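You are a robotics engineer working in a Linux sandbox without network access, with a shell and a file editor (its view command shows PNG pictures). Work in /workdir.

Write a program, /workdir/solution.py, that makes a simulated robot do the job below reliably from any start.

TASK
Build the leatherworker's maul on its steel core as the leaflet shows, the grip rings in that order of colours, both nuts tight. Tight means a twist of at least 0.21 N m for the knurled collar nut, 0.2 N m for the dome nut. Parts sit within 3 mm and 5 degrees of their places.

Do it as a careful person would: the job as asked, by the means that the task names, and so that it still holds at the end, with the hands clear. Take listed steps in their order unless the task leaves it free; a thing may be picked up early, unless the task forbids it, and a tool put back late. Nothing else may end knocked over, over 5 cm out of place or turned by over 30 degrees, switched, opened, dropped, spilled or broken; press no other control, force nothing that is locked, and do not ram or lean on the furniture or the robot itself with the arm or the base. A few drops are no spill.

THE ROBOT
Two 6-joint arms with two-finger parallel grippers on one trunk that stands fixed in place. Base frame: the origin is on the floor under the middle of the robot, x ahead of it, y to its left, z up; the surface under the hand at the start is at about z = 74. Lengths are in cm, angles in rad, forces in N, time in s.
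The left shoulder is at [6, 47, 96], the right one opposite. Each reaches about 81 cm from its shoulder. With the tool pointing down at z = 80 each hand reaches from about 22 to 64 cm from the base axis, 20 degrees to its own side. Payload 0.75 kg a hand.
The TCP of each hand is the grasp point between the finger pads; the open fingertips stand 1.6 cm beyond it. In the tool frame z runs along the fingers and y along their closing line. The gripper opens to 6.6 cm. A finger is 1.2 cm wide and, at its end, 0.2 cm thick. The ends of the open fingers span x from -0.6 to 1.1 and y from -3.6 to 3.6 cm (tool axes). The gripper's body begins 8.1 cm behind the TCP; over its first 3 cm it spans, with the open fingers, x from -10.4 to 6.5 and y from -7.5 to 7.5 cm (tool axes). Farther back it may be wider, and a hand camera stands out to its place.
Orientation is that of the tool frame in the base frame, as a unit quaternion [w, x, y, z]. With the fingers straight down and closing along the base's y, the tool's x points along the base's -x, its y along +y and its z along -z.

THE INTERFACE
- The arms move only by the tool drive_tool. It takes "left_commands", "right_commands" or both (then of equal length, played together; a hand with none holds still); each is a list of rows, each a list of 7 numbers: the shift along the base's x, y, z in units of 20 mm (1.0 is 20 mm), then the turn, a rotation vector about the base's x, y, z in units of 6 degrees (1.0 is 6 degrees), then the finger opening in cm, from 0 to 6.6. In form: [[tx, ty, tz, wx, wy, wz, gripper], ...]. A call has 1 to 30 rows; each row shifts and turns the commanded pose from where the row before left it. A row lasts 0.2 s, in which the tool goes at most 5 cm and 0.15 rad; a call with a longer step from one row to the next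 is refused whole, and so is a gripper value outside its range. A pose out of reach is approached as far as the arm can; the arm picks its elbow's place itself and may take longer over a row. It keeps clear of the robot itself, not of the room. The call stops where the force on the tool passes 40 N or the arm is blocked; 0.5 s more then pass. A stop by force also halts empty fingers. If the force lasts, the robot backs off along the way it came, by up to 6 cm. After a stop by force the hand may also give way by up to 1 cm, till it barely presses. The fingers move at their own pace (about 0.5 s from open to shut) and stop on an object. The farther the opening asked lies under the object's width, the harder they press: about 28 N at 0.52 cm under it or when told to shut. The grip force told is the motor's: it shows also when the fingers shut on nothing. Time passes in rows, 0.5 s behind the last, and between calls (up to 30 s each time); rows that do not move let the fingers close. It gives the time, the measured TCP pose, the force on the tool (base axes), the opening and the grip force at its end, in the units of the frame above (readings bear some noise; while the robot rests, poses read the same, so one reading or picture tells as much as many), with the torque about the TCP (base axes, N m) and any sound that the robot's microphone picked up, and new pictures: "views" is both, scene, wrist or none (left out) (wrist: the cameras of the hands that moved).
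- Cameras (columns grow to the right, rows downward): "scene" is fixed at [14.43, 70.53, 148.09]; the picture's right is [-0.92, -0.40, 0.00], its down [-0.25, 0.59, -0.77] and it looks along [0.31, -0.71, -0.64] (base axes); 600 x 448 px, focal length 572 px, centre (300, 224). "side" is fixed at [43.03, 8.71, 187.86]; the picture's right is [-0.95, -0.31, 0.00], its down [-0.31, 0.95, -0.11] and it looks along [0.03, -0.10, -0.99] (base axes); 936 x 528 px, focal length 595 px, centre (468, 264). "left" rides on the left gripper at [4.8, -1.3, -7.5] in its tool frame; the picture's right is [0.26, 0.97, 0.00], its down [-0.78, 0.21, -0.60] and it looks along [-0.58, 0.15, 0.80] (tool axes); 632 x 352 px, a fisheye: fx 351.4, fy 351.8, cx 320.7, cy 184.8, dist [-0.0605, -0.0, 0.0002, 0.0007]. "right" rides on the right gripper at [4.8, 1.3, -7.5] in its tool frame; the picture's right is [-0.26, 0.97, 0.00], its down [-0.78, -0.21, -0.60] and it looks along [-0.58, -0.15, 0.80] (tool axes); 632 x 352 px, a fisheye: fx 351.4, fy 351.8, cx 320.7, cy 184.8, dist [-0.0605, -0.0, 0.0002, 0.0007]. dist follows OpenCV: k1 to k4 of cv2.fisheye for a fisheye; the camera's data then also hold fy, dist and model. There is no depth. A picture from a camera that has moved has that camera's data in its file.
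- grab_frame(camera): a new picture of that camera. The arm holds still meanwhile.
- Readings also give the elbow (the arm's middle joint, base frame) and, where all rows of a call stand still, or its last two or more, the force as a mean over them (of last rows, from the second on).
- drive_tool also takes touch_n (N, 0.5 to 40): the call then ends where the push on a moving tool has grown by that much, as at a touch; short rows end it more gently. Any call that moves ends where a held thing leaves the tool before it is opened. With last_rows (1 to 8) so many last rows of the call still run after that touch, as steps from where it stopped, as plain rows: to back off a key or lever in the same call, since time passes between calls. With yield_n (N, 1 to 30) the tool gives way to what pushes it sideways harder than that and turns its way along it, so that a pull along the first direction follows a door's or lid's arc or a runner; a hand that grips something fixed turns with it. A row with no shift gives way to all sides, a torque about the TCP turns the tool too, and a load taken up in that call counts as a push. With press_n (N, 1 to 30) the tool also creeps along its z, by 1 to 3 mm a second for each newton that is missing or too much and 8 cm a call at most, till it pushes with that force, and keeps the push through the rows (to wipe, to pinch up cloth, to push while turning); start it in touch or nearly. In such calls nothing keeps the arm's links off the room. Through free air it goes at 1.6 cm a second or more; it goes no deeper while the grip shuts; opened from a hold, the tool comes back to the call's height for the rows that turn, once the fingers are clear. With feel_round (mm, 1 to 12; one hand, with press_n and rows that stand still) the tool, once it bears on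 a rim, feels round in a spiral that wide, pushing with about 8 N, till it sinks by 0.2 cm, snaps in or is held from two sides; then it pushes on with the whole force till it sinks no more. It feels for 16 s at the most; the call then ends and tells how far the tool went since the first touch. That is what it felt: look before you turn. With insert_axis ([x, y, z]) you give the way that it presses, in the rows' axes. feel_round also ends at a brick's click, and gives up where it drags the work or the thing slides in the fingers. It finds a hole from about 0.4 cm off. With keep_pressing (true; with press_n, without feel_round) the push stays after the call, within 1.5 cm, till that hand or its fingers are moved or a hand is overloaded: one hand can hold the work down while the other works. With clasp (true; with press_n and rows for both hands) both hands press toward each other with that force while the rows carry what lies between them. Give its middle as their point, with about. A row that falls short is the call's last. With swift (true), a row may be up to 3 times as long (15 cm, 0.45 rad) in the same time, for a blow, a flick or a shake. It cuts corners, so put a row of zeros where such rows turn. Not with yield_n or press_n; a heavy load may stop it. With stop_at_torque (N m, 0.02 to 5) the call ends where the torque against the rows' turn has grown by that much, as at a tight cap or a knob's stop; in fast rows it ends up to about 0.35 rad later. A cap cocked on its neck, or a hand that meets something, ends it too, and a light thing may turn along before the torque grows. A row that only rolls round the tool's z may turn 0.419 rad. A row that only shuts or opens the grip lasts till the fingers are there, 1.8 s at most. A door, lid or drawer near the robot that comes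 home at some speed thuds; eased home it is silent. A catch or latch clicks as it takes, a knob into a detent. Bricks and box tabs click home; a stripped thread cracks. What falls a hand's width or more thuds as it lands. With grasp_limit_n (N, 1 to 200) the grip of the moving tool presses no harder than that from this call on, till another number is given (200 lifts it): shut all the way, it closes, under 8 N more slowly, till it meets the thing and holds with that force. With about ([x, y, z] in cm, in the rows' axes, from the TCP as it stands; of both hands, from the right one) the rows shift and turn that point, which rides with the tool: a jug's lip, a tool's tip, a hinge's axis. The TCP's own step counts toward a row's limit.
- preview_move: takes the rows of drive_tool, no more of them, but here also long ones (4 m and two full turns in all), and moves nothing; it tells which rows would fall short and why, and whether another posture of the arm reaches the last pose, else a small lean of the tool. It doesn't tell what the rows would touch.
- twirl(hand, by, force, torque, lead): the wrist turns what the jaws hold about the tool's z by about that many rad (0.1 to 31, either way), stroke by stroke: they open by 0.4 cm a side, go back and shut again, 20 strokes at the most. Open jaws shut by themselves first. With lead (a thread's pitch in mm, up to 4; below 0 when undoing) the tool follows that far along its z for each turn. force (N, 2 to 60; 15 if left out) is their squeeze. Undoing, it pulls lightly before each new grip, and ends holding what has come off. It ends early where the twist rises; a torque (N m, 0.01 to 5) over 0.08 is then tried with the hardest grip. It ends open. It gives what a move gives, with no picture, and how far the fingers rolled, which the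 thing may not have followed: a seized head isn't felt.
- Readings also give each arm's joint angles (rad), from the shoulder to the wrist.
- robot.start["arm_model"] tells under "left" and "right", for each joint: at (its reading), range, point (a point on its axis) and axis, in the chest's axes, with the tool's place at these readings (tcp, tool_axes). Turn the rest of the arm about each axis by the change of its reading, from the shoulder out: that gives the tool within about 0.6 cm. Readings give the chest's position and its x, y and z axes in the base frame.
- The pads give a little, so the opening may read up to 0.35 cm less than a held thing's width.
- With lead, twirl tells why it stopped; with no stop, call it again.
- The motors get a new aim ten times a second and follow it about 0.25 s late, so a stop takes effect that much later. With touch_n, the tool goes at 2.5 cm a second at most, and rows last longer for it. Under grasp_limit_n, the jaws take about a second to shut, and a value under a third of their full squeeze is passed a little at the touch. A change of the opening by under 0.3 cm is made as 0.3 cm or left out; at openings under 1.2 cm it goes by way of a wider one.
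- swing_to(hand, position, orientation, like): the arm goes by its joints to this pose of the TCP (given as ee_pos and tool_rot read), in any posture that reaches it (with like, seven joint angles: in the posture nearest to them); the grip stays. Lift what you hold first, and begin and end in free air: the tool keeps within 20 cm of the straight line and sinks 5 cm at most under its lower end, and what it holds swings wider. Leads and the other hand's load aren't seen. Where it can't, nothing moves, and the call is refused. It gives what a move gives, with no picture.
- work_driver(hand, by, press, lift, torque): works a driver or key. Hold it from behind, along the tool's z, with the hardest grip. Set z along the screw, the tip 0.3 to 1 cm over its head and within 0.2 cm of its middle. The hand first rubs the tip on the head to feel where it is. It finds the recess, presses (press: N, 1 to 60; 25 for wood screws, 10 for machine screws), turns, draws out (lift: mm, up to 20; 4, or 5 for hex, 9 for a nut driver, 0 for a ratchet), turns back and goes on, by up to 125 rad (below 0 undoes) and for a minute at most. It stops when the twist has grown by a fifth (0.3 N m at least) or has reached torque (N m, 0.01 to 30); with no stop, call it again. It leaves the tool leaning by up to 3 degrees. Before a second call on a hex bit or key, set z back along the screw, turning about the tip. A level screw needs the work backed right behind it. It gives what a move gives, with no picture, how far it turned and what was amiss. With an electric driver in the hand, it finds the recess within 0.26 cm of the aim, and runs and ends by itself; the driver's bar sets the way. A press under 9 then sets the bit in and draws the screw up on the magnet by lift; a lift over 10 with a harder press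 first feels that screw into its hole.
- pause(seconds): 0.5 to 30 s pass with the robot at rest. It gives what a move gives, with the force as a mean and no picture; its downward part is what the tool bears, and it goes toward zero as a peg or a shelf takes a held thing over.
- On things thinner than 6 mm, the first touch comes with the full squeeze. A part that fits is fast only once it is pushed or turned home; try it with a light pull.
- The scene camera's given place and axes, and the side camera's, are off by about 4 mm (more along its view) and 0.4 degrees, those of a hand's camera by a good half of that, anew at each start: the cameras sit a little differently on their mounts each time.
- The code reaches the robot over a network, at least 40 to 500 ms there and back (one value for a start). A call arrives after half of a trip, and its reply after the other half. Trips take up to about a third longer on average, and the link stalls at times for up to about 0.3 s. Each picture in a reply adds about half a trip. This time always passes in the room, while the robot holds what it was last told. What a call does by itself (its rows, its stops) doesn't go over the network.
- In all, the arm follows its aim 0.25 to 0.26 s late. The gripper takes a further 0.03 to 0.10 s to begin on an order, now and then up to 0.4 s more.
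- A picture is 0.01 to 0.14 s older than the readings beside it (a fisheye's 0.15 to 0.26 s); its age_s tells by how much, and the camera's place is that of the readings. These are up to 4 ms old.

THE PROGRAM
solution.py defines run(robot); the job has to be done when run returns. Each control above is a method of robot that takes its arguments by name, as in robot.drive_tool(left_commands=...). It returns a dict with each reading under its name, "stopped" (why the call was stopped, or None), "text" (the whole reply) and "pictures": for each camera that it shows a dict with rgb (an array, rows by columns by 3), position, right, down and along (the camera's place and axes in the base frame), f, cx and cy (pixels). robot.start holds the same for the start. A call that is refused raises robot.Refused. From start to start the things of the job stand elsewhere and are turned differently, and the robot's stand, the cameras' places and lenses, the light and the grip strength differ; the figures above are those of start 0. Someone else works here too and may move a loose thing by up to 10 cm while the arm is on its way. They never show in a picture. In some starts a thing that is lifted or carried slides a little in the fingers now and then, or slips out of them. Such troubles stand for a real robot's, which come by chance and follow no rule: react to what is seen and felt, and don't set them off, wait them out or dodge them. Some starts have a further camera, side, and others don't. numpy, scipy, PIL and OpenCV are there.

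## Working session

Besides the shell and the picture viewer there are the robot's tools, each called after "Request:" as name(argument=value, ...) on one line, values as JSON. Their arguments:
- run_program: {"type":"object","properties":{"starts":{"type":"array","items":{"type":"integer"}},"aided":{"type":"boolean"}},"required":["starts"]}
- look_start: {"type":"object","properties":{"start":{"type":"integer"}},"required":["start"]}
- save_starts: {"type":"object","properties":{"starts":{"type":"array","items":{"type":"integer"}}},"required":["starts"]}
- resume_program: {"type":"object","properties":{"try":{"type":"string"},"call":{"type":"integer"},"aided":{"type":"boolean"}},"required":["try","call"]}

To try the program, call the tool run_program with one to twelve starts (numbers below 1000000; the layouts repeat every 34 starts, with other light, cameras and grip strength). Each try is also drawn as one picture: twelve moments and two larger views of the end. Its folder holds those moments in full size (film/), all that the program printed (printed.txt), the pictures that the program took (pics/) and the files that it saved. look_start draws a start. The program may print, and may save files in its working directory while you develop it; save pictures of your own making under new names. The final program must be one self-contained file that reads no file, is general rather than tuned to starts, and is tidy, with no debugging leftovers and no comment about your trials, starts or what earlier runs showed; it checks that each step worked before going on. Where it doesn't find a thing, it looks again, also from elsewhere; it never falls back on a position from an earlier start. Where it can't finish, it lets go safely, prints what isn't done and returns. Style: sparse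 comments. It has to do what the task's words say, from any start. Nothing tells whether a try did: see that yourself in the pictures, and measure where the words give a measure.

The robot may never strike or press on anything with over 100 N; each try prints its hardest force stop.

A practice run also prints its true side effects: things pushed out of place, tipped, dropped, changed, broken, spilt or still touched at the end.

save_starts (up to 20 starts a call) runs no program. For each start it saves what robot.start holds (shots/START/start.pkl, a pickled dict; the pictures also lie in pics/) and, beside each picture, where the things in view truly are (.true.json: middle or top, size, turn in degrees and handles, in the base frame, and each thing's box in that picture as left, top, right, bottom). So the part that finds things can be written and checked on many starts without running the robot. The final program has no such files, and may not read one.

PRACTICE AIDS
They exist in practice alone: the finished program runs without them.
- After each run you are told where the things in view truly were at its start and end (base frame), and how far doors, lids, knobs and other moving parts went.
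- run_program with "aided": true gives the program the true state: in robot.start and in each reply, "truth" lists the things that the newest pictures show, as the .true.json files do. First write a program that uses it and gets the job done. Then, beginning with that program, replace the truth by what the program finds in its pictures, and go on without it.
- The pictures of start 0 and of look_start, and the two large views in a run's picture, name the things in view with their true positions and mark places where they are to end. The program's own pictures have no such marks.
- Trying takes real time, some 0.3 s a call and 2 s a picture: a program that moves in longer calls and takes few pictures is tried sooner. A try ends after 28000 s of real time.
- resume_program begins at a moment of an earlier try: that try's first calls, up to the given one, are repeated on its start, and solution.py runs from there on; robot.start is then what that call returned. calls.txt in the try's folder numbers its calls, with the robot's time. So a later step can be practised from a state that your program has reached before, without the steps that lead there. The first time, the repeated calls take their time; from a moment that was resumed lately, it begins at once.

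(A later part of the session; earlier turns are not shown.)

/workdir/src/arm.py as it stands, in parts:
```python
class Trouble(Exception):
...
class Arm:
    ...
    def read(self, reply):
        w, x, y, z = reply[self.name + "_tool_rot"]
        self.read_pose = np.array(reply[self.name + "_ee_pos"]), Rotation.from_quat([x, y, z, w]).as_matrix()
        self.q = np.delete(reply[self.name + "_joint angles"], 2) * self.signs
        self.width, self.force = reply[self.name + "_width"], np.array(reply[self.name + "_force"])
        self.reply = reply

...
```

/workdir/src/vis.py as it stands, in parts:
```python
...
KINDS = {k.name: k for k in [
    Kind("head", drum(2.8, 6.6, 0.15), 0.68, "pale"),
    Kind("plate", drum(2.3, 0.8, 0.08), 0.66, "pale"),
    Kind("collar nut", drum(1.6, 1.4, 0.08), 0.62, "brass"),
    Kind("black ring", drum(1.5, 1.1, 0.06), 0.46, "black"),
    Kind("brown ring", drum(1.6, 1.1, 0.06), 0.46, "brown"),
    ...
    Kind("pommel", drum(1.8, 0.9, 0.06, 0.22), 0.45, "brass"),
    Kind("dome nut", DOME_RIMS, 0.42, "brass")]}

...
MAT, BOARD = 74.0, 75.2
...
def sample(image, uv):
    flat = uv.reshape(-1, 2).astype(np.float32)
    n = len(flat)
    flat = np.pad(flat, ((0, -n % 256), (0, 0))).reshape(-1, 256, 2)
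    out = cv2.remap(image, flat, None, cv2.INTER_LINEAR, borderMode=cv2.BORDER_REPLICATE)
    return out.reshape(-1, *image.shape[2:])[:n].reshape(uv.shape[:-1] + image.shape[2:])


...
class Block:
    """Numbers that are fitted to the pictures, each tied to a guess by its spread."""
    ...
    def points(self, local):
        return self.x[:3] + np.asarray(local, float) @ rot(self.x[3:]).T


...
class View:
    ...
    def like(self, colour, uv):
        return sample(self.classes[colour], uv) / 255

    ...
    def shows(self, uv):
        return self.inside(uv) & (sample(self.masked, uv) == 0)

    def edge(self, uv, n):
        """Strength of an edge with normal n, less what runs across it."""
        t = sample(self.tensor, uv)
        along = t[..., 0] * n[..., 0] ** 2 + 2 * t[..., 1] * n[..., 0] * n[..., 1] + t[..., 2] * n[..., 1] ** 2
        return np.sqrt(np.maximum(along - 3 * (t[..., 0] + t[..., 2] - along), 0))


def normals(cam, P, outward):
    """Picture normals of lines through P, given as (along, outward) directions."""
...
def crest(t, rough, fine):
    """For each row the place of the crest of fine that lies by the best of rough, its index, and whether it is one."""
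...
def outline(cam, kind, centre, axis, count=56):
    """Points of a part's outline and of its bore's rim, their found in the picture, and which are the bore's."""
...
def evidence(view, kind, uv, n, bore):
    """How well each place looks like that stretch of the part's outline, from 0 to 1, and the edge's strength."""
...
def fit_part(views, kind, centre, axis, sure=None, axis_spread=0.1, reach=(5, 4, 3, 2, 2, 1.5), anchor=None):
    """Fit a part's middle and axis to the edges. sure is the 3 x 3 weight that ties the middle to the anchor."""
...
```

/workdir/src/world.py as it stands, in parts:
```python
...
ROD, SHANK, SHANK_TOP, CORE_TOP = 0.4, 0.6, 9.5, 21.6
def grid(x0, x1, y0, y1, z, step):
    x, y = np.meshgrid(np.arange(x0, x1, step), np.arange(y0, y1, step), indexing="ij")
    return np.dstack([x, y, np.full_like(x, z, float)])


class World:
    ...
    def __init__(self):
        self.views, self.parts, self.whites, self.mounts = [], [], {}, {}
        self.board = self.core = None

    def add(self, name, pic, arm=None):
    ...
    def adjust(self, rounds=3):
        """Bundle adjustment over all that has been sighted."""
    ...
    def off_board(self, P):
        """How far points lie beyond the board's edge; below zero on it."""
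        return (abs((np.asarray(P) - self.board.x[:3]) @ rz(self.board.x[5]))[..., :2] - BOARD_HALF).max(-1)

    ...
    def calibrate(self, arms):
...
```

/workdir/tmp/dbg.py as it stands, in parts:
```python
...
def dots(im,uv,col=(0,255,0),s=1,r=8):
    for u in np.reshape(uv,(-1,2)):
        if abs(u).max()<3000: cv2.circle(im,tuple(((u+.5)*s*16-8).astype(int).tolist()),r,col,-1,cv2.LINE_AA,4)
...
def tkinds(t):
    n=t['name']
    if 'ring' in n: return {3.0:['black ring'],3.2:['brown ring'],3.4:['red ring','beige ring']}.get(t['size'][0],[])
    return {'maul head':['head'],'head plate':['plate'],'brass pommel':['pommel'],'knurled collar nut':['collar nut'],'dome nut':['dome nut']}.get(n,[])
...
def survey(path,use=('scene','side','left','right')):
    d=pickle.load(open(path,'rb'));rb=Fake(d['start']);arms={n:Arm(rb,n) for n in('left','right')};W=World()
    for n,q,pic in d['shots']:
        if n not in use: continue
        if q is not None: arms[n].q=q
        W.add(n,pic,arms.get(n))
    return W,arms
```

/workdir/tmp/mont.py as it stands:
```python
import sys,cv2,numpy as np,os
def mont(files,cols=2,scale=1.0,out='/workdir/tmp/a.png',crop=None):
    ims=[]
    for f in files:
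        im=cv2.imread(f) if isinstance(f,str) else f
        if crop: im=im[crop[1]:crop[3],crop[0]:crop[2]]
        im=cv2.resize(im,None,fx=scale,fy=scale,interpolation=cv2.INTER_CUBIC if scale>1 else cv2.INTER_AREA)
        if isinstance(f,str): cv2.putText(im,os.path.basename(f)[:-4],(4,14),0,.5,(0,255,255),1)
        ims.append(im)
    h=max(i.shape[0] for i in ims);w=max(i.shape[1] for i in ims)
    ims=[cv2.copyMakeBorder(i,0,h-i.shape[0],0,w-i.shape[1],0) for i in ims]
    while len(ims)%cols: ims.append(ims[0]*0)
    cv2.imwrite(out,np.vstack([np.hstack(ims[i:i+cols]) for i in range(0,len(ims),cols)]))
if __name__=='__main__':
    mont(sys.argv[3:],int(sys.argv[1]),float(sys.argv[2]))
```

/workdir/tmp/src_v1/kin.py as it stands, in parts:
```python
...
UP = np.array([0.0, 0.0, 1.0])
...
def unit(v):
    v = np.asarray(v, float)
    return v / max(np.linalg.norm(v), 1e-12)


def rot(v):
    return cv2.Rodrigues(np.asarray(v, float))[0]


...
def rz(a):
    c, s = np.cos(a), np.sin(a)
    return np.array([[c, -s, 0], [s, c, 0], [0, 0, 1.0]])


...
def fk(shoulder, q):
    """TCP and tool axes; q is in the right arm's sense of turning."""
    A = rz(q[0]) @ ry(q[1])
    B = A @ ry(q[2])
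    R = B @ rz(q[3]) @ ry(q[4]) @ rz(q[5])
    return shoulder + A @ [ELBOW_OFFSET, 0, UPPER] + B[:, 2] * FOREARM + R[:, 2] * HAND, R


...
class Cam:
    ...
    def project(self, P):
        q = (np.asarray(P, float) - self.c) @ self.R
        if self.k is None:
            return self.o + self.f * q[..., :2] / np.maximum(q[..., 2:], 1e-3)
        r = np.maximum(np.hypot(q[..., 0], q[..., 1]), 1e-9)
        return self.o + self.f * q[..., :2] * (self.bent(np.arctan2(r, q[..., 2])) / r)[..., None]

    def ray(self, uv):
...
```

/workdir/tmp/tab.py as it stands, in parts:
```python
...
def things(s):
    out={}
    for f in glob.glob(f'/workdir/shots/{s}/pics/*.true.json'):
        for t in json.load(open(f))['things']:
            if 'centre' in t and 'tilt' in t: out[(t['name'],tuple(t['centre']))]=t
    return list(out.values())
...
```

View /workdir/tmp/a.png

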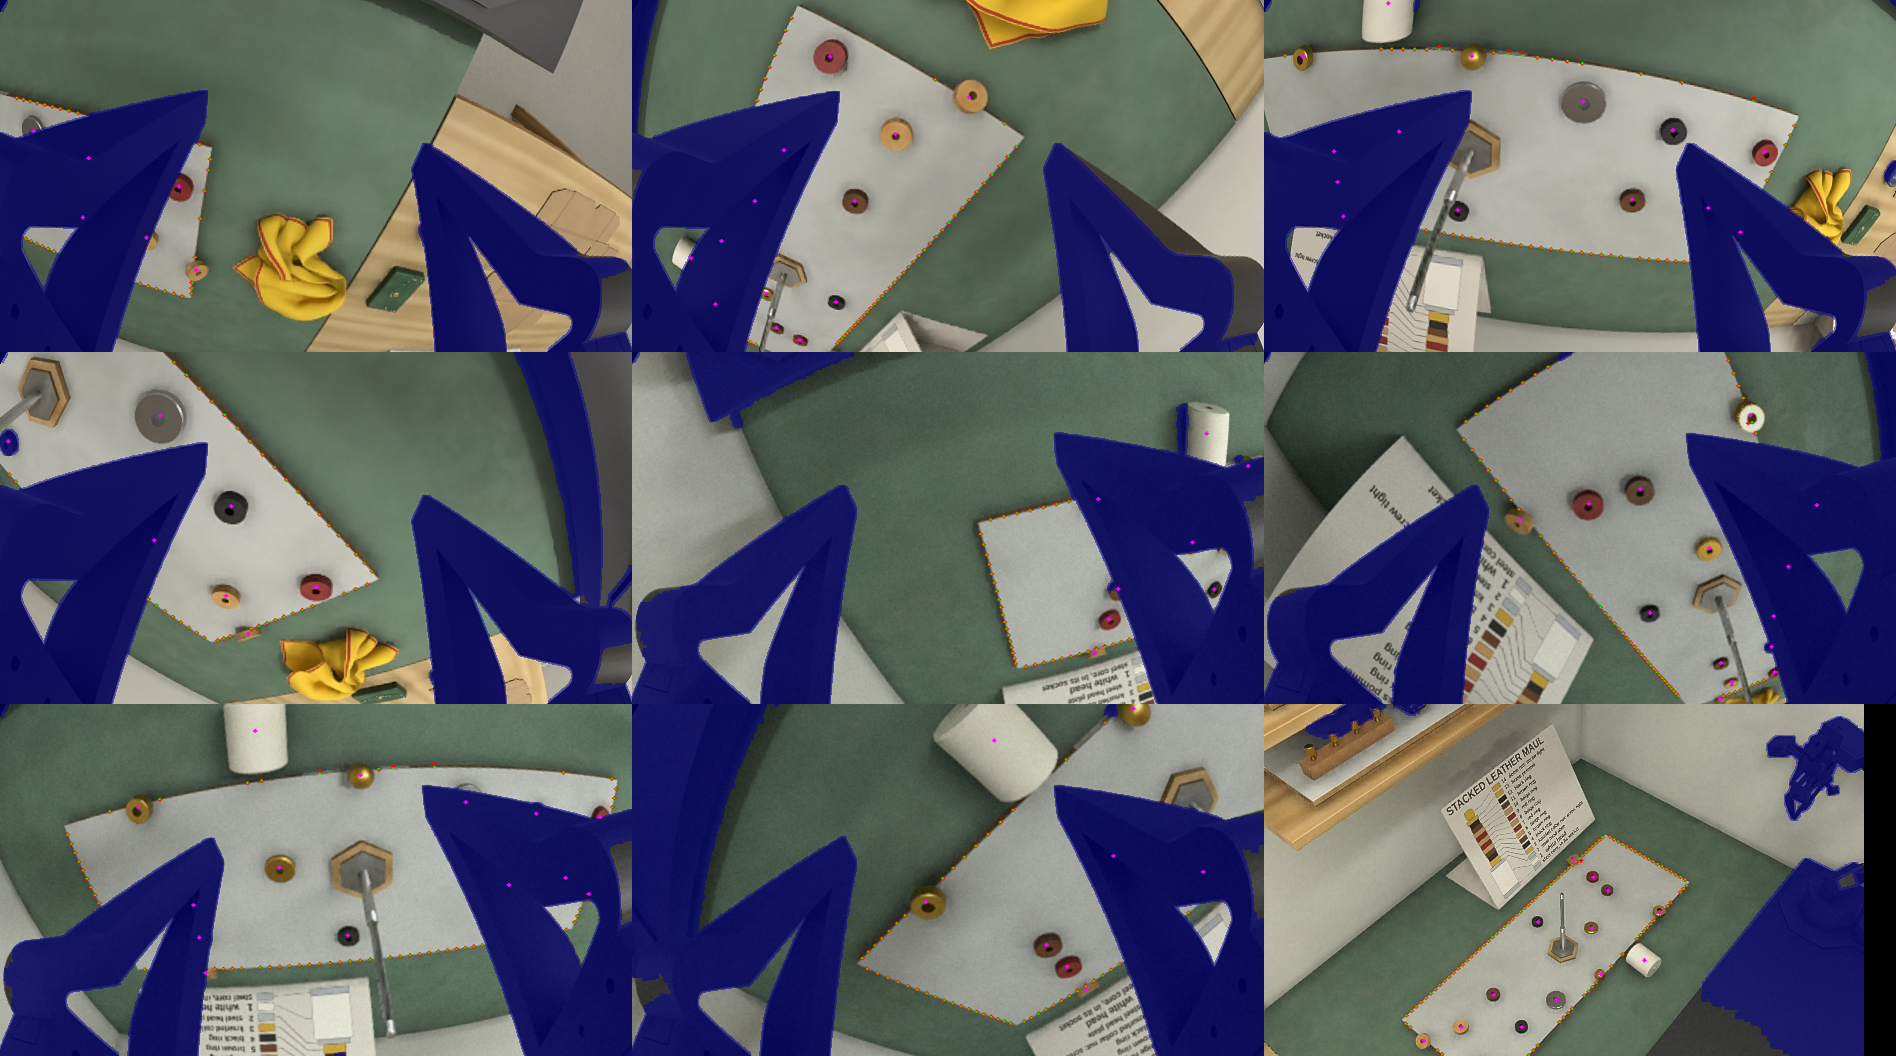

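```bash
cd /workdir && sed -i 's/shown = view.inside(uv) \& (bore | view.shows(uv + 2 \* n))/shown = view.inside(uv) \& (bore | view.shows(uv + (4 if kind.colour == "black" else 1) * n))/' src/vis.py && cat >> src/world.py <<'E'

    def surface(self, P):
        return np.where(self.off_board(P) < 0, BOARD, MAT)

    def overlay(self, views, P, measure):
        """A measure laid from the pictures onto these points and averaged, near and steep views counting most."""
        total, count = 0, 1e-4
        for v in views:
            uv, d = v.cam.project(P), v.cam.c - P
            weight = v.shows(uv) * np.clip(d[..., 2] / (d * d).sum(-1) - 0.005, 0.001, 0.03)
            total, count = total + weight * measure(v, uv), count + weight
        return (total / count).astype(np.float32)

    def find_core(self):
        P = grid(20, 85, -65, 55, BOARD + 0.7, 0.25)
        wood = self.overlay(self.views, P, lambda v, uv: v.like("beige", uv)) * (self.off_board(P) < 0)
        r = np.linalg.norm(grid(-5, 5.1, -5, 5.1, 0, 0.25), axis=2)
        rim, rest = abs(r - 3.25) < 0.35, (r < 2.3) | (abs(r - 4.6) < 0.3)
        match = cv2.filter2D(wood, -1, rim / rim.sum() - rest / rest.sum())
        if match.max() < 0.2:
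            raise Trouble("the core isn't found")
        x, y, _ = P.reshape(-1, 3)[match.argmax()]
        self.core = Block([x, y, BOARD, 0, 0, 0], [1, 1, 0.02, 0.03, 0.03, 1e-4])
        for span in (0.6, 0.3, 0.15):
            for v in self.views:
                self.sight_core(v, span)
            self.adjust()

    def sight_core(self, view, span, low=1.5, high=CORE_TOP - 0.3):
        """The two edges of the bare core between these heights, within span cm of where it is thought to be."""
        cam = view.cam
        heights = np.arange(low, high, 0.4)
        heights = heights[abs(heights - SHANK_TOP + 0.5) > 1]
        axis = rot(self.core.x[3:])[:, 2]
        side = unit(np.cross(axis, self.core.x[:3] - cam.c))
        radii = np.where(heights < SHANK_TOP, SHANK, ROD)
        local = np.outer(heights, UP) + np.array([-1, 1])[:, None, None] * np.outer(radii, side @ rot(self.core.x[3:]))
        P = self.core.points(local)
        uv, n = normals(cam, P, (axis, side))
        keep = view.shows(uv).all(0) & (abs(cam.ray(uv) @ axis) < 0.93).all(0)
        view.sightings.pop(self.core, None)
        if keep.sum() < 6:
            return 0
        local, uv, n, P = local[:, keep], uv[:, keep], n[:, keep], P[:, keep]
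        scale = cam.f[0] / np.linalg.norm(P[0] - cam.c, axis=1)
        ends = np.arange(-span, span, 0.7 / scale.max())
        share = np.linspace(0, 1, keep.sum())
        lines = (ends[:, None, None] * share + ends[:, None] * (1 - share)).reshape(-1, len(share)) * scale
        e = view.edge(uv + lines[:, None, :, None] * n, n)
        uv = uv + lines[np.sqrt((e / (e + 0.04)).prod(1)).sum(1).argmax()][:, None] * n
        t = np.arange(-2, 2.1, 0.5)
        e = view.edge(uv[:, :, None] + t[:, None] * n[:, :, None], n[:, :, None]).reshape(-1, len(t))
        off, at, real = crest(t, e * np.exp(-t * t / 2), e)
        off = off.reshape(2, -1)
        good = (real & (e[at] > 0.02)).reshape(2, -1).all(0) & (abs(off[0] - off[1]) < 1.6)
        if good.sum() >= 4:
            uv = uv + off[..., None] * n
            view.sightings[self.core] = *(a[:, good].reshape(2 * good.sum(), -1) for a in (local, uv, n)), 1.5
        return good.mean()

    def views_of(self, P, views, count=6):
        def worth(v):
            d = v.cam.c - P
            about = v.cam.project(P + np.array([[0, 0, 0], [2, 0, 0], [-2, 0, 0], [0, 2, 0], [0, -2, 0]]))
            shown = v.shows(about)
            return shown.mean() ** 2 * (shown.sum() > 2) * v.cam.f[0] / (d @ d) * d[2] ** 0.5 * (d @ d) ** 0.25
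        ranked = sorted(((worth(v), k) for k, v in enumerate(views)), reverse=True)
        return [views[k] for w, k in ranked[:count] if w > 0]

    def candidates(self, views):
        """Places that stand out in a part's colour, by colour."""
        P = grid(22, 80, -62, 50, 0, 0.4)
        off = self.off_board(P)
        P[..., 2] = np.interp(off, [0, 2], [BOARD, MAT]) + 0.7

        def pale(v, uv):
            light = sample(v.light, uv)
            usual = cv2.medianBlur(np.clip(200 + 100 * light, 0, 255).astype(np.uint8), 31) / 100 - 2
            odd = np.clip(abs(light - usual) / 0.15 - 0.2, 0, 1)
            return v.like("pale", uv) * np.where(off > 0.8, 1, odd)
        found = {}
        for colour in {k.colour for k in KINDS.values()}:
            hull = self.overlay(views, P, pale if colour == "pale" else lambda v, uv: v.like(colour, uv))
            hull[np.linalg.norm(P[..., :2] - self.core.x[:2], axis=2) < 4.3] = 0
            size = 3.5 if colour == "pale" else 2.2
            peak = cv2.GaussianBlur(hull, (0, 0), size) - cv2.GaussianBlur(hull, (0, 0), 3 * size)
            tops = (peak > 0.08) & (peak >= cv2.dilate(peak, np.ones((9, 9))))
            found[colour] = P[tops][np.argsort(-peak[tops])[:12]]
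        return found

    def rests(self, kind, P, unusual):
        """Middles and axes that a part at rest about here may have."""
        off, x, y = self.off_board(P), *P[:2]
        levels = [z for z, there in ((BOARD, off < 0.7), (MAT, off > kind.radius - 1.5)) if there]
        if unusual:
            turns = np.arange(0, 2 * np.pi if kind.name == "dome nut" else np.pi, np.pi / 8)
            poses = [(z + kind.radius, rz(a)[0]) for z in levels for a in turns]
            poses += [(z + kind.half, -UP) for z in levels if kind.name == "dome nut"]
        else:
            poses = [(z + kind.half, UP) for z in levels]
            out = unit([self.off_board(P + d) - off for d in np.eye(3) * 0.01])
            for a in (0.3, 0.5, 0.75) if -1.2 < off < kind.radius + 1.5 else ():
                poses.append((MAT + kind.radius * np.sin(a) + kind.half * np.cos(a), UP * np.cos(a) + out * np.sin(a)))
        return [(np.array([x, y, z]), axis) for z, axis in poses]

    def examine(self, kind, P, views, unusual):
        reach = 1.8 if kind.colour == "pale" else 0.6
        shifts = grid(-reach, reach + 0.01, -reach, reach + 0.01, 0, 0.15).reshape(-1, 3)
        tried = []
        for centre, axis in self.rests(kind, P, unusual):
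            score = 0
            for v in views[:4]:
                Q, n, bore = outline(v.cam, kind, centre, axis, 24)
                uv = v.cam.project(Q) + (v.cam.project(centre + shifts) - v.cam.project(centre))[:, None]
                score = score + evidence(v, kind, uv, n, bore)[0].mean(1)
            tried.append((score.max(), centre + shifts[score.argmax()], axis))
        tried.sort(key=lambda t: -t[0])
        return [fit_part(views, kind, c, a, np.diag([0.3, 0.3, 5]), 0.05, (4, 3, 2, 1.5)) for _, c, a in tried[:2]]

    def detect(self, views, kinds):
        """The best fit among these kinds at each place that stands out."""
        fits = []
        for colour, places in self.candidates(views).items():
            for P in places:
                near, tried = self.views_of(P, views), []
                for unusual in (False, True) if near else ():
                    if not any(f.score > 0.42 for f in tried):
                        tried += [f for k in kinds if k.colour == colour for f in self.examine(k, P, near, unusual)]
                fits += tried
        best = []
        for f in sorted(fits, key=lambda f: -f.score):
            if f.score > 0.1 and all(np.linalg.norm(f.centre - g.centre) > 0.7 * (f.kind.radius + g.kind.radius) for g in best):
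                best.append(f)
        return best
E
cat > tmp/t2.py <<'E'
exec(open('/workdir/tmp/dbg.py').read())
def truth(path):
    s=int(path.split('start')[1].split('/')[0])%34
    return things(s)
def check(path,use,verbose=True):
    t=time.time();W,arms=survey(path,use)
    W.calibrate(arms.values());W.find_core();t1=time.time()
    F=W.detect(W.views,KINDS.values());T=truth(path)
    tb=[x for x in T if 'board' in x['name']];sh=W.board.x[:3]*[1,1,0]-np.array(tb[0]['centre'])*[1,1,0] if tb else 0
    print(path,'%.1f %.1f'%(t1-t,time.time()-t1),'core',W.core.x[:3]-sh,np.degrees(W.core.x[3:]),len([x for x in T if tkinds(x)]))
    good=[];bad=[]
    for f in F:
        m=[x for x in T if tkinds(x) and np.linalg.norm(f.centre-sh-x['centre'])<1.5]
        tilt=np.degrees(np.arccos(f.axis[2]))
        if m and f.kind.name in tkinds(m[0]):
            e=np.linalg.norm(f.centre-sh-m[0]['centre']);good.append((f.score,e))
            if e>.25 or abs(tilt-m[0]['tilt'])>5 or f.score<.3: print('   meh',f.kind.name,f.centre,'%.2f e %.2f tilt %.0f/%.0f'%(f.score,e,tilt,m[0]['tilt']),len(f.seen))
        elif f.score>.15 or m: print('   BAD',f.kind.name,f.centre,'%.2f tilt %.0f'%(f.score,tilt),m[0]['name'] if m else '',len(f.seen))
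    for x in T:
        if tkinds(x) and not any(np.linalg.norm(f.centre-sh-x['centre'])<1.5 for f in F): print('   MISS',x['name'],x['centre'],x['tilt'])
    print('   found',len(good),'min score %.2f'%min(g[0] for g in good),'med err %.2f'%np.median([g[1] for g in good]))
    return W,arms,F
if __name__=='__main__':
  for p in sorted(glob.glob(sys.argv[1]+'/survey.pkl')): check(p,sys.argv[2].split(','))
E
python3 tmp/t2.py 'runs/006_*' scene,left,right
```

```text
runs/006_start0/survey.pkl 1.8 6.4 core [51.05 -3.56 75.2 ] [-0.21 -0.09  0.  ] 14
   meh red ring [ 50.6  -18.1   75.73] 0.64 e 0.09 tilt 5/0 6
   meh collar nut [ 46.98 -26.33  75.91] 0.64 e 0.05 tilt 7/0 6
   meh black ring [43.34  0.9  75.7 ] 0.58 e 0.12 tilt 9/0 6
   meh dome nut [ 71.18 -34.07  75.44] 0.56 e 0.46 tilt 4/180 6
   meh pommel [ 38.35 -17.03  75.33] 0.52 e 0.09 tilt 45/39 6
   BAD dome nut [47.46 43.76 75.03] 0.27 tilt 90  6
   BAD dome nut [45.78 49.1  75.42] 0.27 tilt 90  6
   BAD head [73.27  4.04 76.33] 0.25 tilt 88  6
   BAD dome nut [57.22 42.38 74.84] 0.22 tilt 2  6
   BAD head [ 75.36 -31.58  77.3 ] 0.22 tilt 6  6
   BAD plate [39.16 14.44 77.41] 0.21 tilt 88  6
   BAD plate [39.08 -1.64 77.37] 0.21 tilt 86  6
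   BAD dome nut [51.61 44.   75.53] 0.19 tilt 90  6
   BAD plate [64.46 32.34 75.21] 0.18 tilt 5  6
   BAD plate [39.06 18.09 77.38] 0.18 tilt 85  6
   BAD plate [ 64.49 -39.08  75.09] 0.18 tilt 2  6
   BAD head [41.36 11.03 76.56] 0.18 tilt 90  6
   BAD plate [39.05 31.31 77.43] 0.17 tilt 86  6
   BAD dome nut [63.13 50.22 75.4 ] 0.17 tilt 90  6
   BAD plate [39.07 -9.63 77.4 ] 0.17 tilt 86  6
   BAD plate [62.56 34.45 77.31] 0.17 tilt 86  6
   BAD head [ 40.6  -37.96  77.63] 0.16 tilt 88  6
   BAD plate [50.61 34.44 77.36] 0.15 tilt 85  6
   MISS maul head [61.4, 9.3, 78.5] 0
   found 13 min score 0.52 med err 0.09
runs/006_start16/survey.pkl 2.0 7.0 core [51.32 -3.33 75.2 ] [-0.1  -0.02  0.  ] 14
   meh red ring [ 46.3  -32.69  75.78] 0.74 e 0.37 tilt 3/0 6
   meh red ring [42.45 17.68 75.79] 0.72 e 0.40 tilt 4/0 6
   meh pommel [ 52.82 -23.68  75.69] 0.72 e 0.40 tilt 5/0 6
   meh black ring [ 59.24 -28.02  75.72] 0.71 e 0.38 tilt 5/0 6
   meh brown ring [43.57 26.37 75.79] 0.70 e 0.41 tilt 3/0 6
   meh brown ring [ 65.36 -25.93  75.7 ] 0.69 e 0.40 tilt 2/0 6
   meh dome nut [ 42.59 -22.28  76.27] 0.67 e 0.37 tilt 5/0 6
   meh black ring [32.96 27.83 74.67] 0.65 e 0.46 tilt 3/0 6
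   meh beige ring [ 39.4  -10.17  75.84] 0.60 e 0.40 tilt 2/0 6
   meh beige ring [54.25 32.97 75.79] 0.60 e 0.40 tilt 2/0 6
   meh beige ring [42.76 32.41 75.8 ] 0.60 e 0.43 tilt 1/0 6
   meh plate [38.6  11.18 75.37] 0.54 e 0.44 tilt 28/25 6
   meh collar nut [37.7   4.28 75.61] 0.48 e 0.35 tilt 89/90 6
   BAD head [ 75.63 -35.19  76.42] 0.32 tilt 87  6
   BAD dome nut [46.27 49.23 75.34] 0.28 tilt 89  6
   BAD dome nut [47.92 43.73 75.09] 0.26 tilt 90  6
   BAD dome nut [63.63 49.88 75.84] 0.22 tilt 91  6
   BAD dome nut [57.46 42.29 75.02] 0.22 tilt 1  6
   BAD plate [46.48 34.47 77.36] 0.21 tilt 86  6
   BAD plate [39.49 31.22 77.47] 0.19 tilt 85  6
   BAD plate [65.03 32.35 75.12] 0.19 tilt 4  6
   BAD plate [ 64.95 -39.06  75.04] 0.19 tilt 2  6
   BAD plate [ 39.49 -15.03  77.33] 0.19 tilt 85  6
   BAD plate [ 39.55 -38.93  77.38] 0.18 tilt 88  6
   BAD plate [39.55 21.59 77.32] 0.17 tilt 85  6
   BAD plate [ 39.46 -28.95  77.41] 0.17 tilt 85  6
   BAD dome nut [52.53 44.06 75.48] 0.16 tilt 90  6
   MISS maul head [61.8, 6.2, 78.5] 0
   found 13 min score 0.48 med err 0.40
runs/006_start22/survey.pkl 1.9 7.0 core [51.03 -3.51 75.2 ] [0.06 0.04 0.  ] 14
   meh collar nut [ 59.42 -21.67  75.88] 0.72 e 0.05 tilt 5/0 6
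   meh black ring [51.35 31.41 75.76] 0.64 e 0.06 tilt 6/0 6
   meh black ring [59.27  3.29 75.66] 0.50 e 0.11 tilt 7/0 6
   meh dome nut [ 71.19 -27.17  75.49] 0.48 e 0.50 tilt 2/180 6
   BAD head [ 75.07 -39.43  76.47] 0.27 tilt 90  6
   BAD dome nut [45.24 49.3  75.43] 0.27 tilt 91  6
   BAD dome nut [47.33 43.67 75.02] 0.26 tilt 91  6
   BAD head [74.18 -4.11 76.42] 0.26 tilt 89  6
   BAD plate [ 38.98 -10.73  77.39] 0.24 tilt 85  6
   BAD plate [ 39.01 -14.7   77.33] 0.20 tilt 85  6
   BAD plate [64.39 32.3  75.16] 0.20 tilt 4  6
   BAD dome nut [57.31 42.36 74.77] 0.19 tilt 0  6
   BAD plate [79.78 -0.63 76.53] 0.19 tilt 88  6
   BAD head [40.34 31.39 77.88] 0.17 tilt 88  6
   BAD plate [ 64.47 -39.04  75.11] 0.17 tilt 3  6
   BAD head [ 40.56 -38.03  77.65] 0.16 tilt 89  6
   BAD plate [55.9  34.41 77.43] 0.16 tilt 87  6
   BAD dome nut [62.95 50.14 75.38] 0.16 tilt 90  6
   BAD plate [63.06 34.4  77.35] 0.15 tilt 87  6
   MISS maul head [56.7, 9.7, 78.5] 0
   found 13 min score 0.46 med err 0.09
runs/006_start26/survey.pkl 1.9 6.0 core [56.04 -8.01 75.2 ] [-0.18  0.12 -0.  ] 14
   meh head [38.03  4.88 76.86] 0.66 e 0.29 tilt 90/90 6
   meh brown ring [53.12 29.58 75.82] 0.66 e 0.53 tilt 3/0 6
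   meh red ring [56.7  22.86 75.76] 0.65 e 0.47 tilt 4/0 6
   meh beige ring [62.54 27.83 75.78] 0.63 e 0.56 tilt 2/0 6
   meh red ring [ 71.77 -39.05  75.84] 0.61 e 0.69 tilt 5/0 6
   meh black ring [57.96 12.18 75.74] 0.58 e 0.48 tilt 8/0 6
   meh beige ring [ 60.29 -37.31  75.75] 0.58 e 0.62 tilt 4/0 6
   meh brown ring [ 63.83 -13.34  75.69] 0.57 e 0.58 tilt 7/0 6
   meh pommel [ 57.84 -23.91  75.65] 0.57 e 0.61 tilt 7/0 6
   meh dome nut [64.52 -3.03 76.27] 0.55 e 0.58 tilt 5/0 6
   meh beige ring [43.24 20.44 75.54] 0.53 e 0.40 tilt 40/37 6
   meh collar nut [ 54.57 -16.59  75.89] 0.53 e 0.51 tilt 7/0 6
   meh black ring [ 52.18 -35.24  75.76] 0.50 e 0.59 tilt 9/0 6
   BAD head [ 79.05 -30.52  76.85] 0.32 tilt 90  6
   BAD head [ 79.62 -46.06  76.6 ] 0.31 tilt 89  5
   BAD dome nut [50.54 44.46 75.55] 0.28 tilt 91  6
   BAD plate [79.   -8.06 75.87] 0.28 tilt 92  6
   BAD dome nut [52.51 38.91 75.08] 0.25 tilt 97  6
   BAD plate [ 79.59 -27.23  74.81] 0.23 tilt 1  6
   BAD plate [46.75 -8.6  77.42] 0.21 tilt 88  6
   BAD plate [69.38 27.75 75.13] 0.20 tilt 3  6
   BAD dome nut [68.03 45.42 75.31] 0.20 tilt 91  6
   BAD plate [ 69.77 -43.61  75.12] 0.19 tilt 2  6
   BAD head [ 80.65 -24.38  77.51] 0.18 tilt 1  6
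   BAD dome nut [61.72 37.76 75.03] 0.17 tilt 1  6
   BAD plate [ 79.51 -12.18  74.73] 0.17 tilt 2  6
   BAD plate [ 46.54 -43.62  75.33] 0.16 tilt 6  6
   BAD plate [46.09 27.6  75.39] 0.15 tilt 3  6
   MISS head plate [47.4, -10.7, 75.6] 0
   found 13 min score 0.50 med err 0.56
runs/006_start4/survey.pkl 1.9 6.6 core [51.03 -3.51 75.2 ] [ 0.05  0.06 -0.  ] 14
   meh black ring [44.79 18.84 75.75] 0.65 e 0.06 tilt 5/0 6
   meh black ring [61.44 -5.57 75.74] 0.64 e 0.08 tilt 6/0 6
   BAD head [ 75.47 -41.3   76.46] 0.38 tilt 91  6
   BAD head [74.45 -6.03 76.39] 0.29 tilt 90  6
   BAD dome nut [47.68 43.7  75.07] 0.27 tilt 90  6
   BAD plate [39.34 11.64 77.38] 0.23 tilt 84  6
   BAD plate [39.37  3.69 77.34] 0.22 tilt 85  6
   BAD dome nut [46.08 49.1  75.36] 0.22 tilt 90  6
   BAD dome nut [63.26 50.19 75.47] 0.21 tilt 90  6
   BAD dome nut [57.59 42.49 74.72] 0.20 tilt 1  6
   BAD plate [64.72 32.4  75.21] 0.20 tilt 5  6
   BAD plate [ 64.91 -39.01  75.06] 0.20 tilt 1  6
   BAD plate [ 64.93 -24.4   75.4 ] 0.18 tilt 11  6
   BAD head [42.2  14.78 78.02] 0.18 tilt 85  6
   BAD plate [39.28 31.15 77.47] 0.17 tilt 85  6
   BAD head [ 41.02 -37.85  77.64] 0.17 tilt 86  6
   BAD plate [51.87 34.44 77.38] 0.16 tilt 86  6
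   BAD plate [41.45 32.33 75.1 ] 0.15 tilt 6  6
   MISS head plate [43.1, 8.5, 75.6] 0
   found 13 min score 0.54 med err 0.08
runs/006_start9/survey.pkl 1.9 7.0 core [ 56.07 -13.5   75.2 ] [0.13 0.28 0.  ] 14
   meh brown ring [46.75 22.   75.81] 0.67 e 0.24 tilt 6/0 6
   meh black ring [60.54  6.74 75.69] 0.59 e 0.21 tilt 8/0 6
   meh red ring [62.34 -9.87 75.7 ] 0.56 e 0.12 tilt 6/0 6
   BAD head [ 78.51 -49.67  76.57] 0.30 tilt 88  6
   BAD dome nut [52.89 32.99 75.17] 0.26 tilt 89  6
   BAD head [ 77.26 -14.65  76.41] 0.26 tilt 91  6
   BAD dome nut [51.39 38.78 75.33] 0.24 tilt 85  6
   BAD plate [ 69.42 -49.5   74.94] 0.22 tilt 1  6
   BAD plate [50.02 23.63 77.32] 0.20 tilt 98  6
   BAD dome nut [59.37 44.06 75.9 ] 0.19 tilt 91  6
   BAD plate [ 69.47 -40.7   75.29] 0.19 tilt 9  6
   BAD plate [ 43.98 -28.76  77.37] 0.18 tilt 85  6
   BAD plate [ 79.56 -11.29  76.26] 0.18 tilt 85  6
   BAD plate [69.57 21.89 75.25] 0.18 tilt 5  6
   BAD dome nut [68.28 39.73 75.44] 0.18 tilt 90  6
   BAD plate [ 46.12 -49.29  75.24] 0.17 tilt 3  6
   BAD pommel [65.98 35.63 75.73] 0.15 tilt 89  6
   MISS maul head [60.4, -23.5, 78.5] 0
   found 13 min score 0.54 med err 0.12
```

```bash
cd /workdir && python3 - <<'E'
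s=open('src/world.py').read()
a=s.index('    def candidates(');
s=s[:a]+'''    def candidates(self, views):
        """Places that stand out in a part's colour, by colour."""
        P = grid(22, 80, -62, 50, 0, 0.4)
        off = self.off_board(P)
        P[..., 2] = self.surface(P)

        def pale(v, uv):
            light, like = sample(v.light, uv), v.like("pale", uv)
            plain = ((like > 0.6) & (off < -0.4) & v.shows(uv)).astype(np.float32) + 1e-4
            for _ in range(2):
                usual = cv2.blur(light * plain, (35, 35)) / cv2.blur(plain, (35, 35))
                plain = plain / (1 + ((light - usual) / 0.08) ** 2)
            odd = np.clip(abs(light - usual) / 0.12 - 0.25, 0, 1)
            return like * np.where(off > 0.4, 1, odd * (off < -0.4))
        found = {}
        for colour in sorted({k.colour for k in KINDS.values()}):
            if colour == "pale":
                hull, size = self.overlay(views, P, pale), 3.5
            else:
                hull, size = self.overlay(views, P + 0.7 * UP, lambda v, uv: v.like(colour, uv)), 2.2
            hull[np.linalg.norm(P[..., :2] - self.core.x[:2], axis=2) < 4.3] = 0
            peak = cv2.GaussianBlur(hull, (0, 0), size) - 0.8 * cv2.GaussianBlur(hull, (0, 0), 3 * size)
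            tops = (peak > 0.1) & (peak >= cv2.dilate(peak, np.ones((9, 9))))
            found[colour] = P[tops][np.argsort(-peak[tops])[:16]]
            self.dbg[colour] = hull, peak
        return found

    def rests(self, kind, P, unusual):
        """Middles and axes that a part at rest about here may have, with how sure its height and axis then are."""
        off, x, y = self.off_board(P), *P[:2]
        levels = [z for z, there in ((BOARD, off < 1.2), (MAT, off > kind.radius - 1.8)) if there]
        if unusual:
            turns = np.arange(0, 2 * np.pi if kind.name == "dome nut" else np.pi, np.pi / 8)
            poses = [(z + kind.radius, rz(a)[0], 30, 0.05) for z in levels for a in turns]
        else:
            ways = (UP, -UP) if kind.name == "dome nut" else (UP,)
            poses = [(z + kind.half, way, 100, 0.001) for z in levels for way in ways]
            out = unit([self.off_board(P + d) - off for d in np.eye(3) * 0.01])
            for a in (0.3, 0.5, 0.75) if -1.2 < off < kind.radius + 1.5 else ():
                z = MAT + kind.radius * np.sin(a) + kind.half * np.cos(a)
                poses.append((z, UP * np.cos(a) + out * np.sin(a), 3, 0.05))
        return [(np.array([x, y, z]), axis, np.diag([0.3, 0.3, sure]), spread) for z, axis, sure, spread in poses]

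    def examine(self, kind, P, views, unusual):
        reach = 2.1 if kind.colour == "pale" else 0.75
        shifts = grid(-reach, reach + 0.01, -reach, reach + 0.01, 0, 0.15).reshape(-1, 3)
        tried = []
        for centre, axis, *ties in self.rests(kind, P, unusual):
            score = 0
            for v in views[:4]:
                Q, n, bore = outline(v.cam, kind, centre, axis, 24)
                uv = v.cam.project(Q) + (v.cam.project(centre + shifts) - v.cam.project(centre))[:, None]
                score = score + evidence(v, kind, uv, n, bore)[0].mean(1)
            tried.append((score.max(), centre + shifts[score.argmax()], axis, *ties))
        tried.sort(key=lambda t: -t[0])
        return [fit_part(views, kind, *t[1:], (4, 3, 2, 1.5)) for t in tried[:3] if t[0] > 0.7 * tried[0][0]]

    def detect(self, views, kinds):
        """The best fit among these kinds at each place that stands out."""
        fits = []
        for colour, places in self.candidates(views).items():
            for P in places:
                near, tried = self.views_of(P, views), []
                for unusual in (False, True) if near else ():
                    if not any(f.score > 0.5 for f in tried):
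                        tried += [f for k in kinds if k.colour == colour for f in self.examine(k, P, near, unusual)]
                fits += tried
        best = []
        for f in sorted(fits, key=lambda f: -f.score):
            if f.score > 0.1 and all(np.linalg.norm(f.centre - g.centre) > 0.7 * (f.kind.radius + g.kind.radius) for g in best):
                best.append(f)
        return best
'''
s=s.replace("self.board = self.core = None","self.board = self.core = None\n        self.dbg = {}")
open('src/world.py','w').write(s)
t=open('tmp/t2.py').read()
t=t.replace("elif f.score>.15 or m","elif f.score>.3 or m").replace("if tb else 0","if tb else (W.core.x[:3]-[51,-3.5,75.2] if '16' in path else W.core.x[:3]-[56,-8.5,75.2])").replace("e>.25","e>.3")
t=t.replace("  for p in sorted(glob.glob(sys.argv[1]+'/survey.pkl')): check(p,sys.argv[2].split(','))","""  ims=[]
  for p in sorted(glob.glob(sys.argv[1]+'/survey.pkl')):
    W,_,F=check(p,sys.argv[2].split(','));ims+=[np.clip(np.hstack(W.dbg['pale'])*255,0,255).astype(np.uint8)]
  mont(ims[:12],2,1.5)""")
open('tmp/t2.py','w').write(t)
E
python3 tmp/t2.py 'runs/006_*' scene,left,right
```

```text
runs/006_start0/survey.pkl 2.0 10.0 core [51.05 -3.56 75.2 ] [-0.21 -0.09  0.  ] 14
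   meh pommel [ 38.35 -17.04  75.33] 0.52 e 0.09 tilt 45/39 6
   meh dome nut [ 70.97 -33.82  75.27] 0.51 e 0.36 tilt 88/180 6
   found 14 min score 0.48 med err 0.09
runs/006_start16/survey.pkl 2.1 9.3 core [51.  -3.5 75.2] [-0.1  -0.02  0.  ] 14
   found 14 min score 0.48 med err 0.07
runs/006_start22/survey.pkl 2.0 10.4 core [51.03 -3.51 75.2 ] [0.06 0.04 0.  ] 14
   meh dome nut [ 70.94 -27.03  75.3 ] 0.48 e 0.36 tilt 90/180 6
   BAD head [ 74.22 -23.58  76.8 ] 0.32 tilt 91  6
   found 14 min score 0.43 med err 0.06
runs/006_start26/survey.pkl 1.9 9.8 core [56.  -8.5 75.2] [-0.18  0.12 -0.  ] 14
   BAD head [ 79.14 -32.99  76.79] 0.32 tilt 90  6
   found 14 min score 0.42 med err 0.14
runs/006_start4/survey.pkl 2.0 9.9 core [51.03 -3.51 75.2 ] [ 0.05  0.06 -0.  ] 14
   BAD head [ 75.1  -41.32  76.78] 0.32 tilt 91  6
   found 14 min score 0.53 med err 0.07
runs/006_start9/survey.pkl 2.0 11.2 core [ 56.07 -13.5   75.2 ] [0.13 0.28 0.  ] 14
   MISS maul head [60.4, -23.5, 78.5] 0
   found 13 min score 0.46 med err 0.13
```

View /workdir/tmp/a.png

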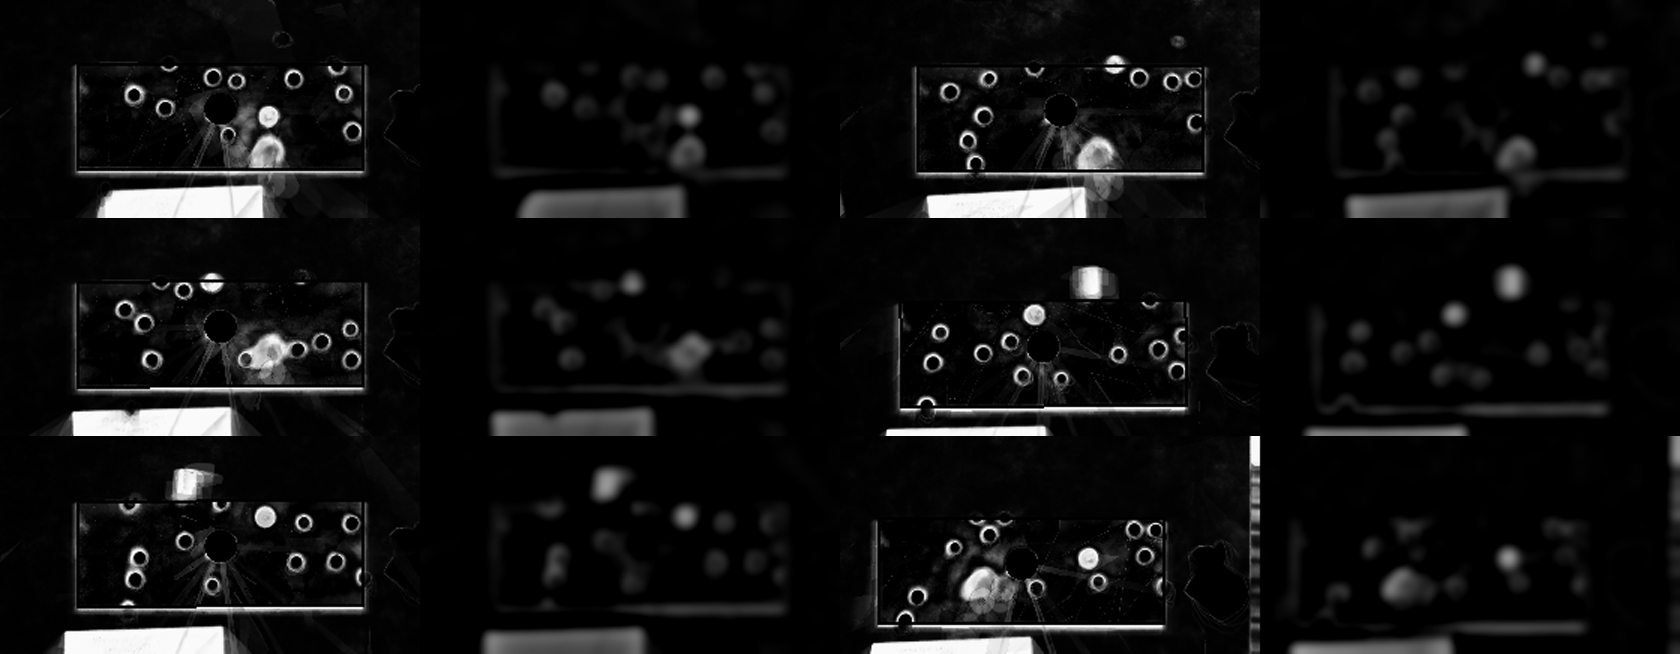

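```bash
cd /workdir && sed -i 's/reach = 2.1 if kind.colour == "pale" else 0.75/reach = {"head": 3.3, "plate": 1.5}.get(kind.name, 0.75)/' src/world.py && cat > tmp/t3.py <<'E'
exec(open('/workdir/tmp/t2.py').read().split("if __name__")[0])
ims=[]
for s,P in((0,[71.,-34,75]),(22,[71.,-27.2,75])):
    W,arms,F=check(f'runs/006_start{s}/survey.pkl',['scene','side','left','right'])
    P=np.array(P);near=W.views_of(P,W.views)
    print([t for t in things(s) if 'dome' in t['name']])
    for u in(False,True): print([(np.round(f.centre,2),np.round(f.axis,2),round(f.score,2)) for f in W.examine(KINDS['dome nut'],P,near,u)])
    for v in near:
        u=v.cam.project(P).astype(int);im=cv2.getRectSubPix(v.rgb[:,:,::-1].copy(),(50,50),tuple(map(float,u)));ims.append(im)
mont(ims,6,5)
E
python3 tmp/t3.py
```

```text
runs/006_start0/survey.pkl 2.0 9.1 core [51.04 -3.58 75.2 ] [-0.37  0.01  0.  ] 14
   meh pommel [ 38.32 -16.98  75.3 ] 0.54 e 0.08 tilt 45/39 6
   meh dome nut [ 70.95 -33.78  75.28] 0.50 e 0.36 tilt 88/180 6
   found 14 min score 0.50 med err 0.08
[{'name': 'dome nut', 'centre': [71.2, -34.2, 75.0], 'size': [2.6, 2.6, 2.1], 'yaw': -18.0, 'tilt': 180, 'foot_top_z': [74.0, 76.1]}]
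[(array([ 70.93, -33.91,  75.05]), array([-0., -0., -1.]), np.float64(0.47)), (array([ 71.56, -34.21,  75.05]), array([ 0., -0.,  1.]), np.float64(0.38))]
[(array([ 70.99, -33.85,  75.29]), array([0.02, 1.  , 0.01]), np.float64(0.48)), (array([ 70.95, -33.78,  75.28]), array([-0.38,  0.92,  0.03]), np.float64(0.5)), (array([ 70.83, -33.96,  75.3 ]), array([-1.  ,  0.01,  0.02]), np.float64(0.44))]
runs/006_start22/survey.pkl 2.0 10.6 core [51.03 -3.51 75.2 ] [ 0.05  0.05 -0.  ] 14
   BAD head [ 74.34 -23.6   76.8 ] 0.32 tilt 91  6
   found 14 min score 0.43 med err 0.07
[{'name': 'dome nut', 'centre': [71.3, -27.3, 75.0], 'size': [2.6, 2.6, 2.1], 'yaw': 33.0, 'tilt': 180, 'foot_top_z': [74.0, 76.1], 'box': [47, 209, 59, 219]}]
[(array([ 71.84, -27.17,  75.05]), array([ 0., -0.,  1.]), np.float64(0.33)), (array([ 71.19, -27.16,  75.04]), array([-0.,  0., -1.]), np.float64(0.47))]
[(array([ 71.01, -27.15,  75.31]), array([-1.  ,  0.01, -0.  ]), np.float64(0.43)), (array([ 71.04, -27.28,  75.3 ]), array([-0.91, -0.42, -0.03]), np.float64(0.44)), (array([ 71.06, -27.05,  75.3 ]), array([-0.92,  0.39, -0.  ]), np.float64(0.48))]
```

View /workdir/tmp/a.png

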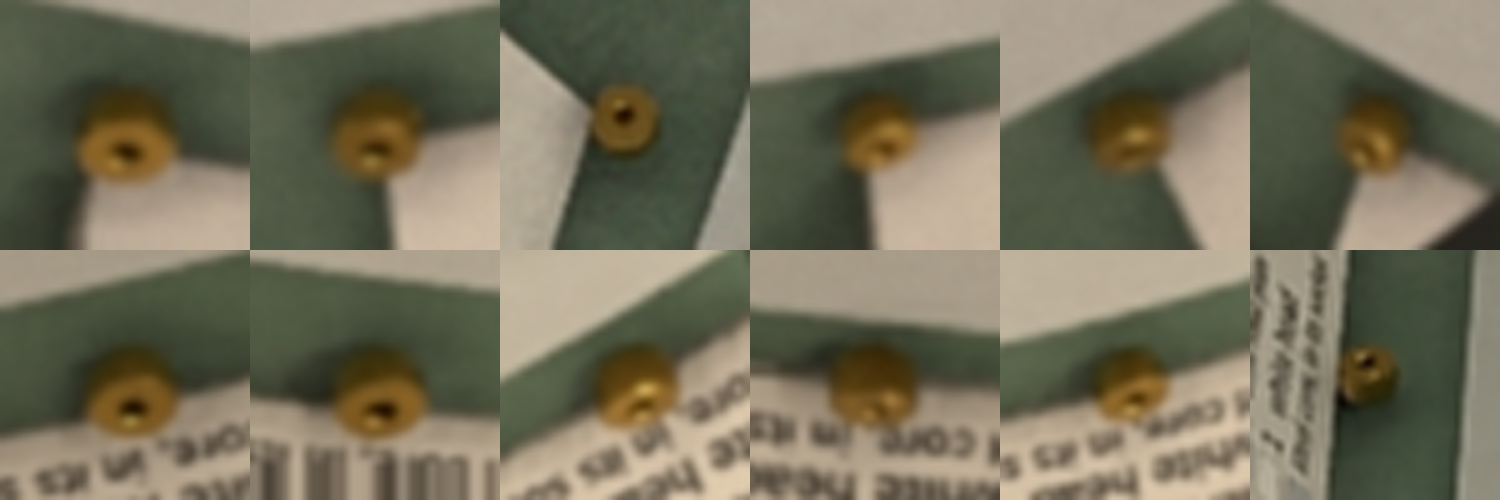

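```bash
cd /workdir && cat > tmp/t4.py <<'E'
exec(open('/workdir/tmp/t2.py').read().split("if __name__")[0])
ims=[]
for s in(0,9,26):
    W,arms=survey(f'runs/006_start{s}/survey.pkl');W.calibrate(arms.values())
    P=grid(10,100,-90,70,74,0.25)
    im=np.dstack([W.overlay(W.views[:1]+W.views[2:],P,lambda v,uv:sample(v.rgb[...,k].copy(),uv)) for k in(2,1,0)]).astype(np.uint8)
    for y in range(-80,70,20): cv2.line(im,((y+90)*4,0),((y+90)*4,10),(0,0,255));cv2.putText(im,str(y),((y+90)*4,22),0,.4,(0,0,255))
    for x in range(20,100,10): cv2.line(im,(0,(x-10)*4),(640,(x-10)*4),(255,0,0));cv2.putText(im,str(x),(0,(x-10)*4),0,.4,(0,0,255))
    ims.append(im)
    if s==0:
        # finger silhouettes
        for n in('left','right'):
            V=[v for v in W.views if v.arm is arms[n]];m=np.max([v.rgb for v in V],0)[:,:,::-1].copy();a=arms[n];v=V[-1]
            told=Cam(v.pic);p,R=fk(a.shoulder,a.q)
            for sg in(-1,1):
                for x,y,z in[(-.6,3.3,1.6),(1.1,3.3,1.6),(-.6,3.6,1.6),(1.1,3.6,1.6),(2.6,3.3,-4.5),(-3,3.3,-4.5),(2.6,5.5,-4.5)]: dots(m,told.project(p+R@[x,y*sg,z]),(0,0,255),r=20)
            ims.append(m)
mont(ims,3,1)
E
python3 tmp/t4.py
```

```text
(no output)
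```

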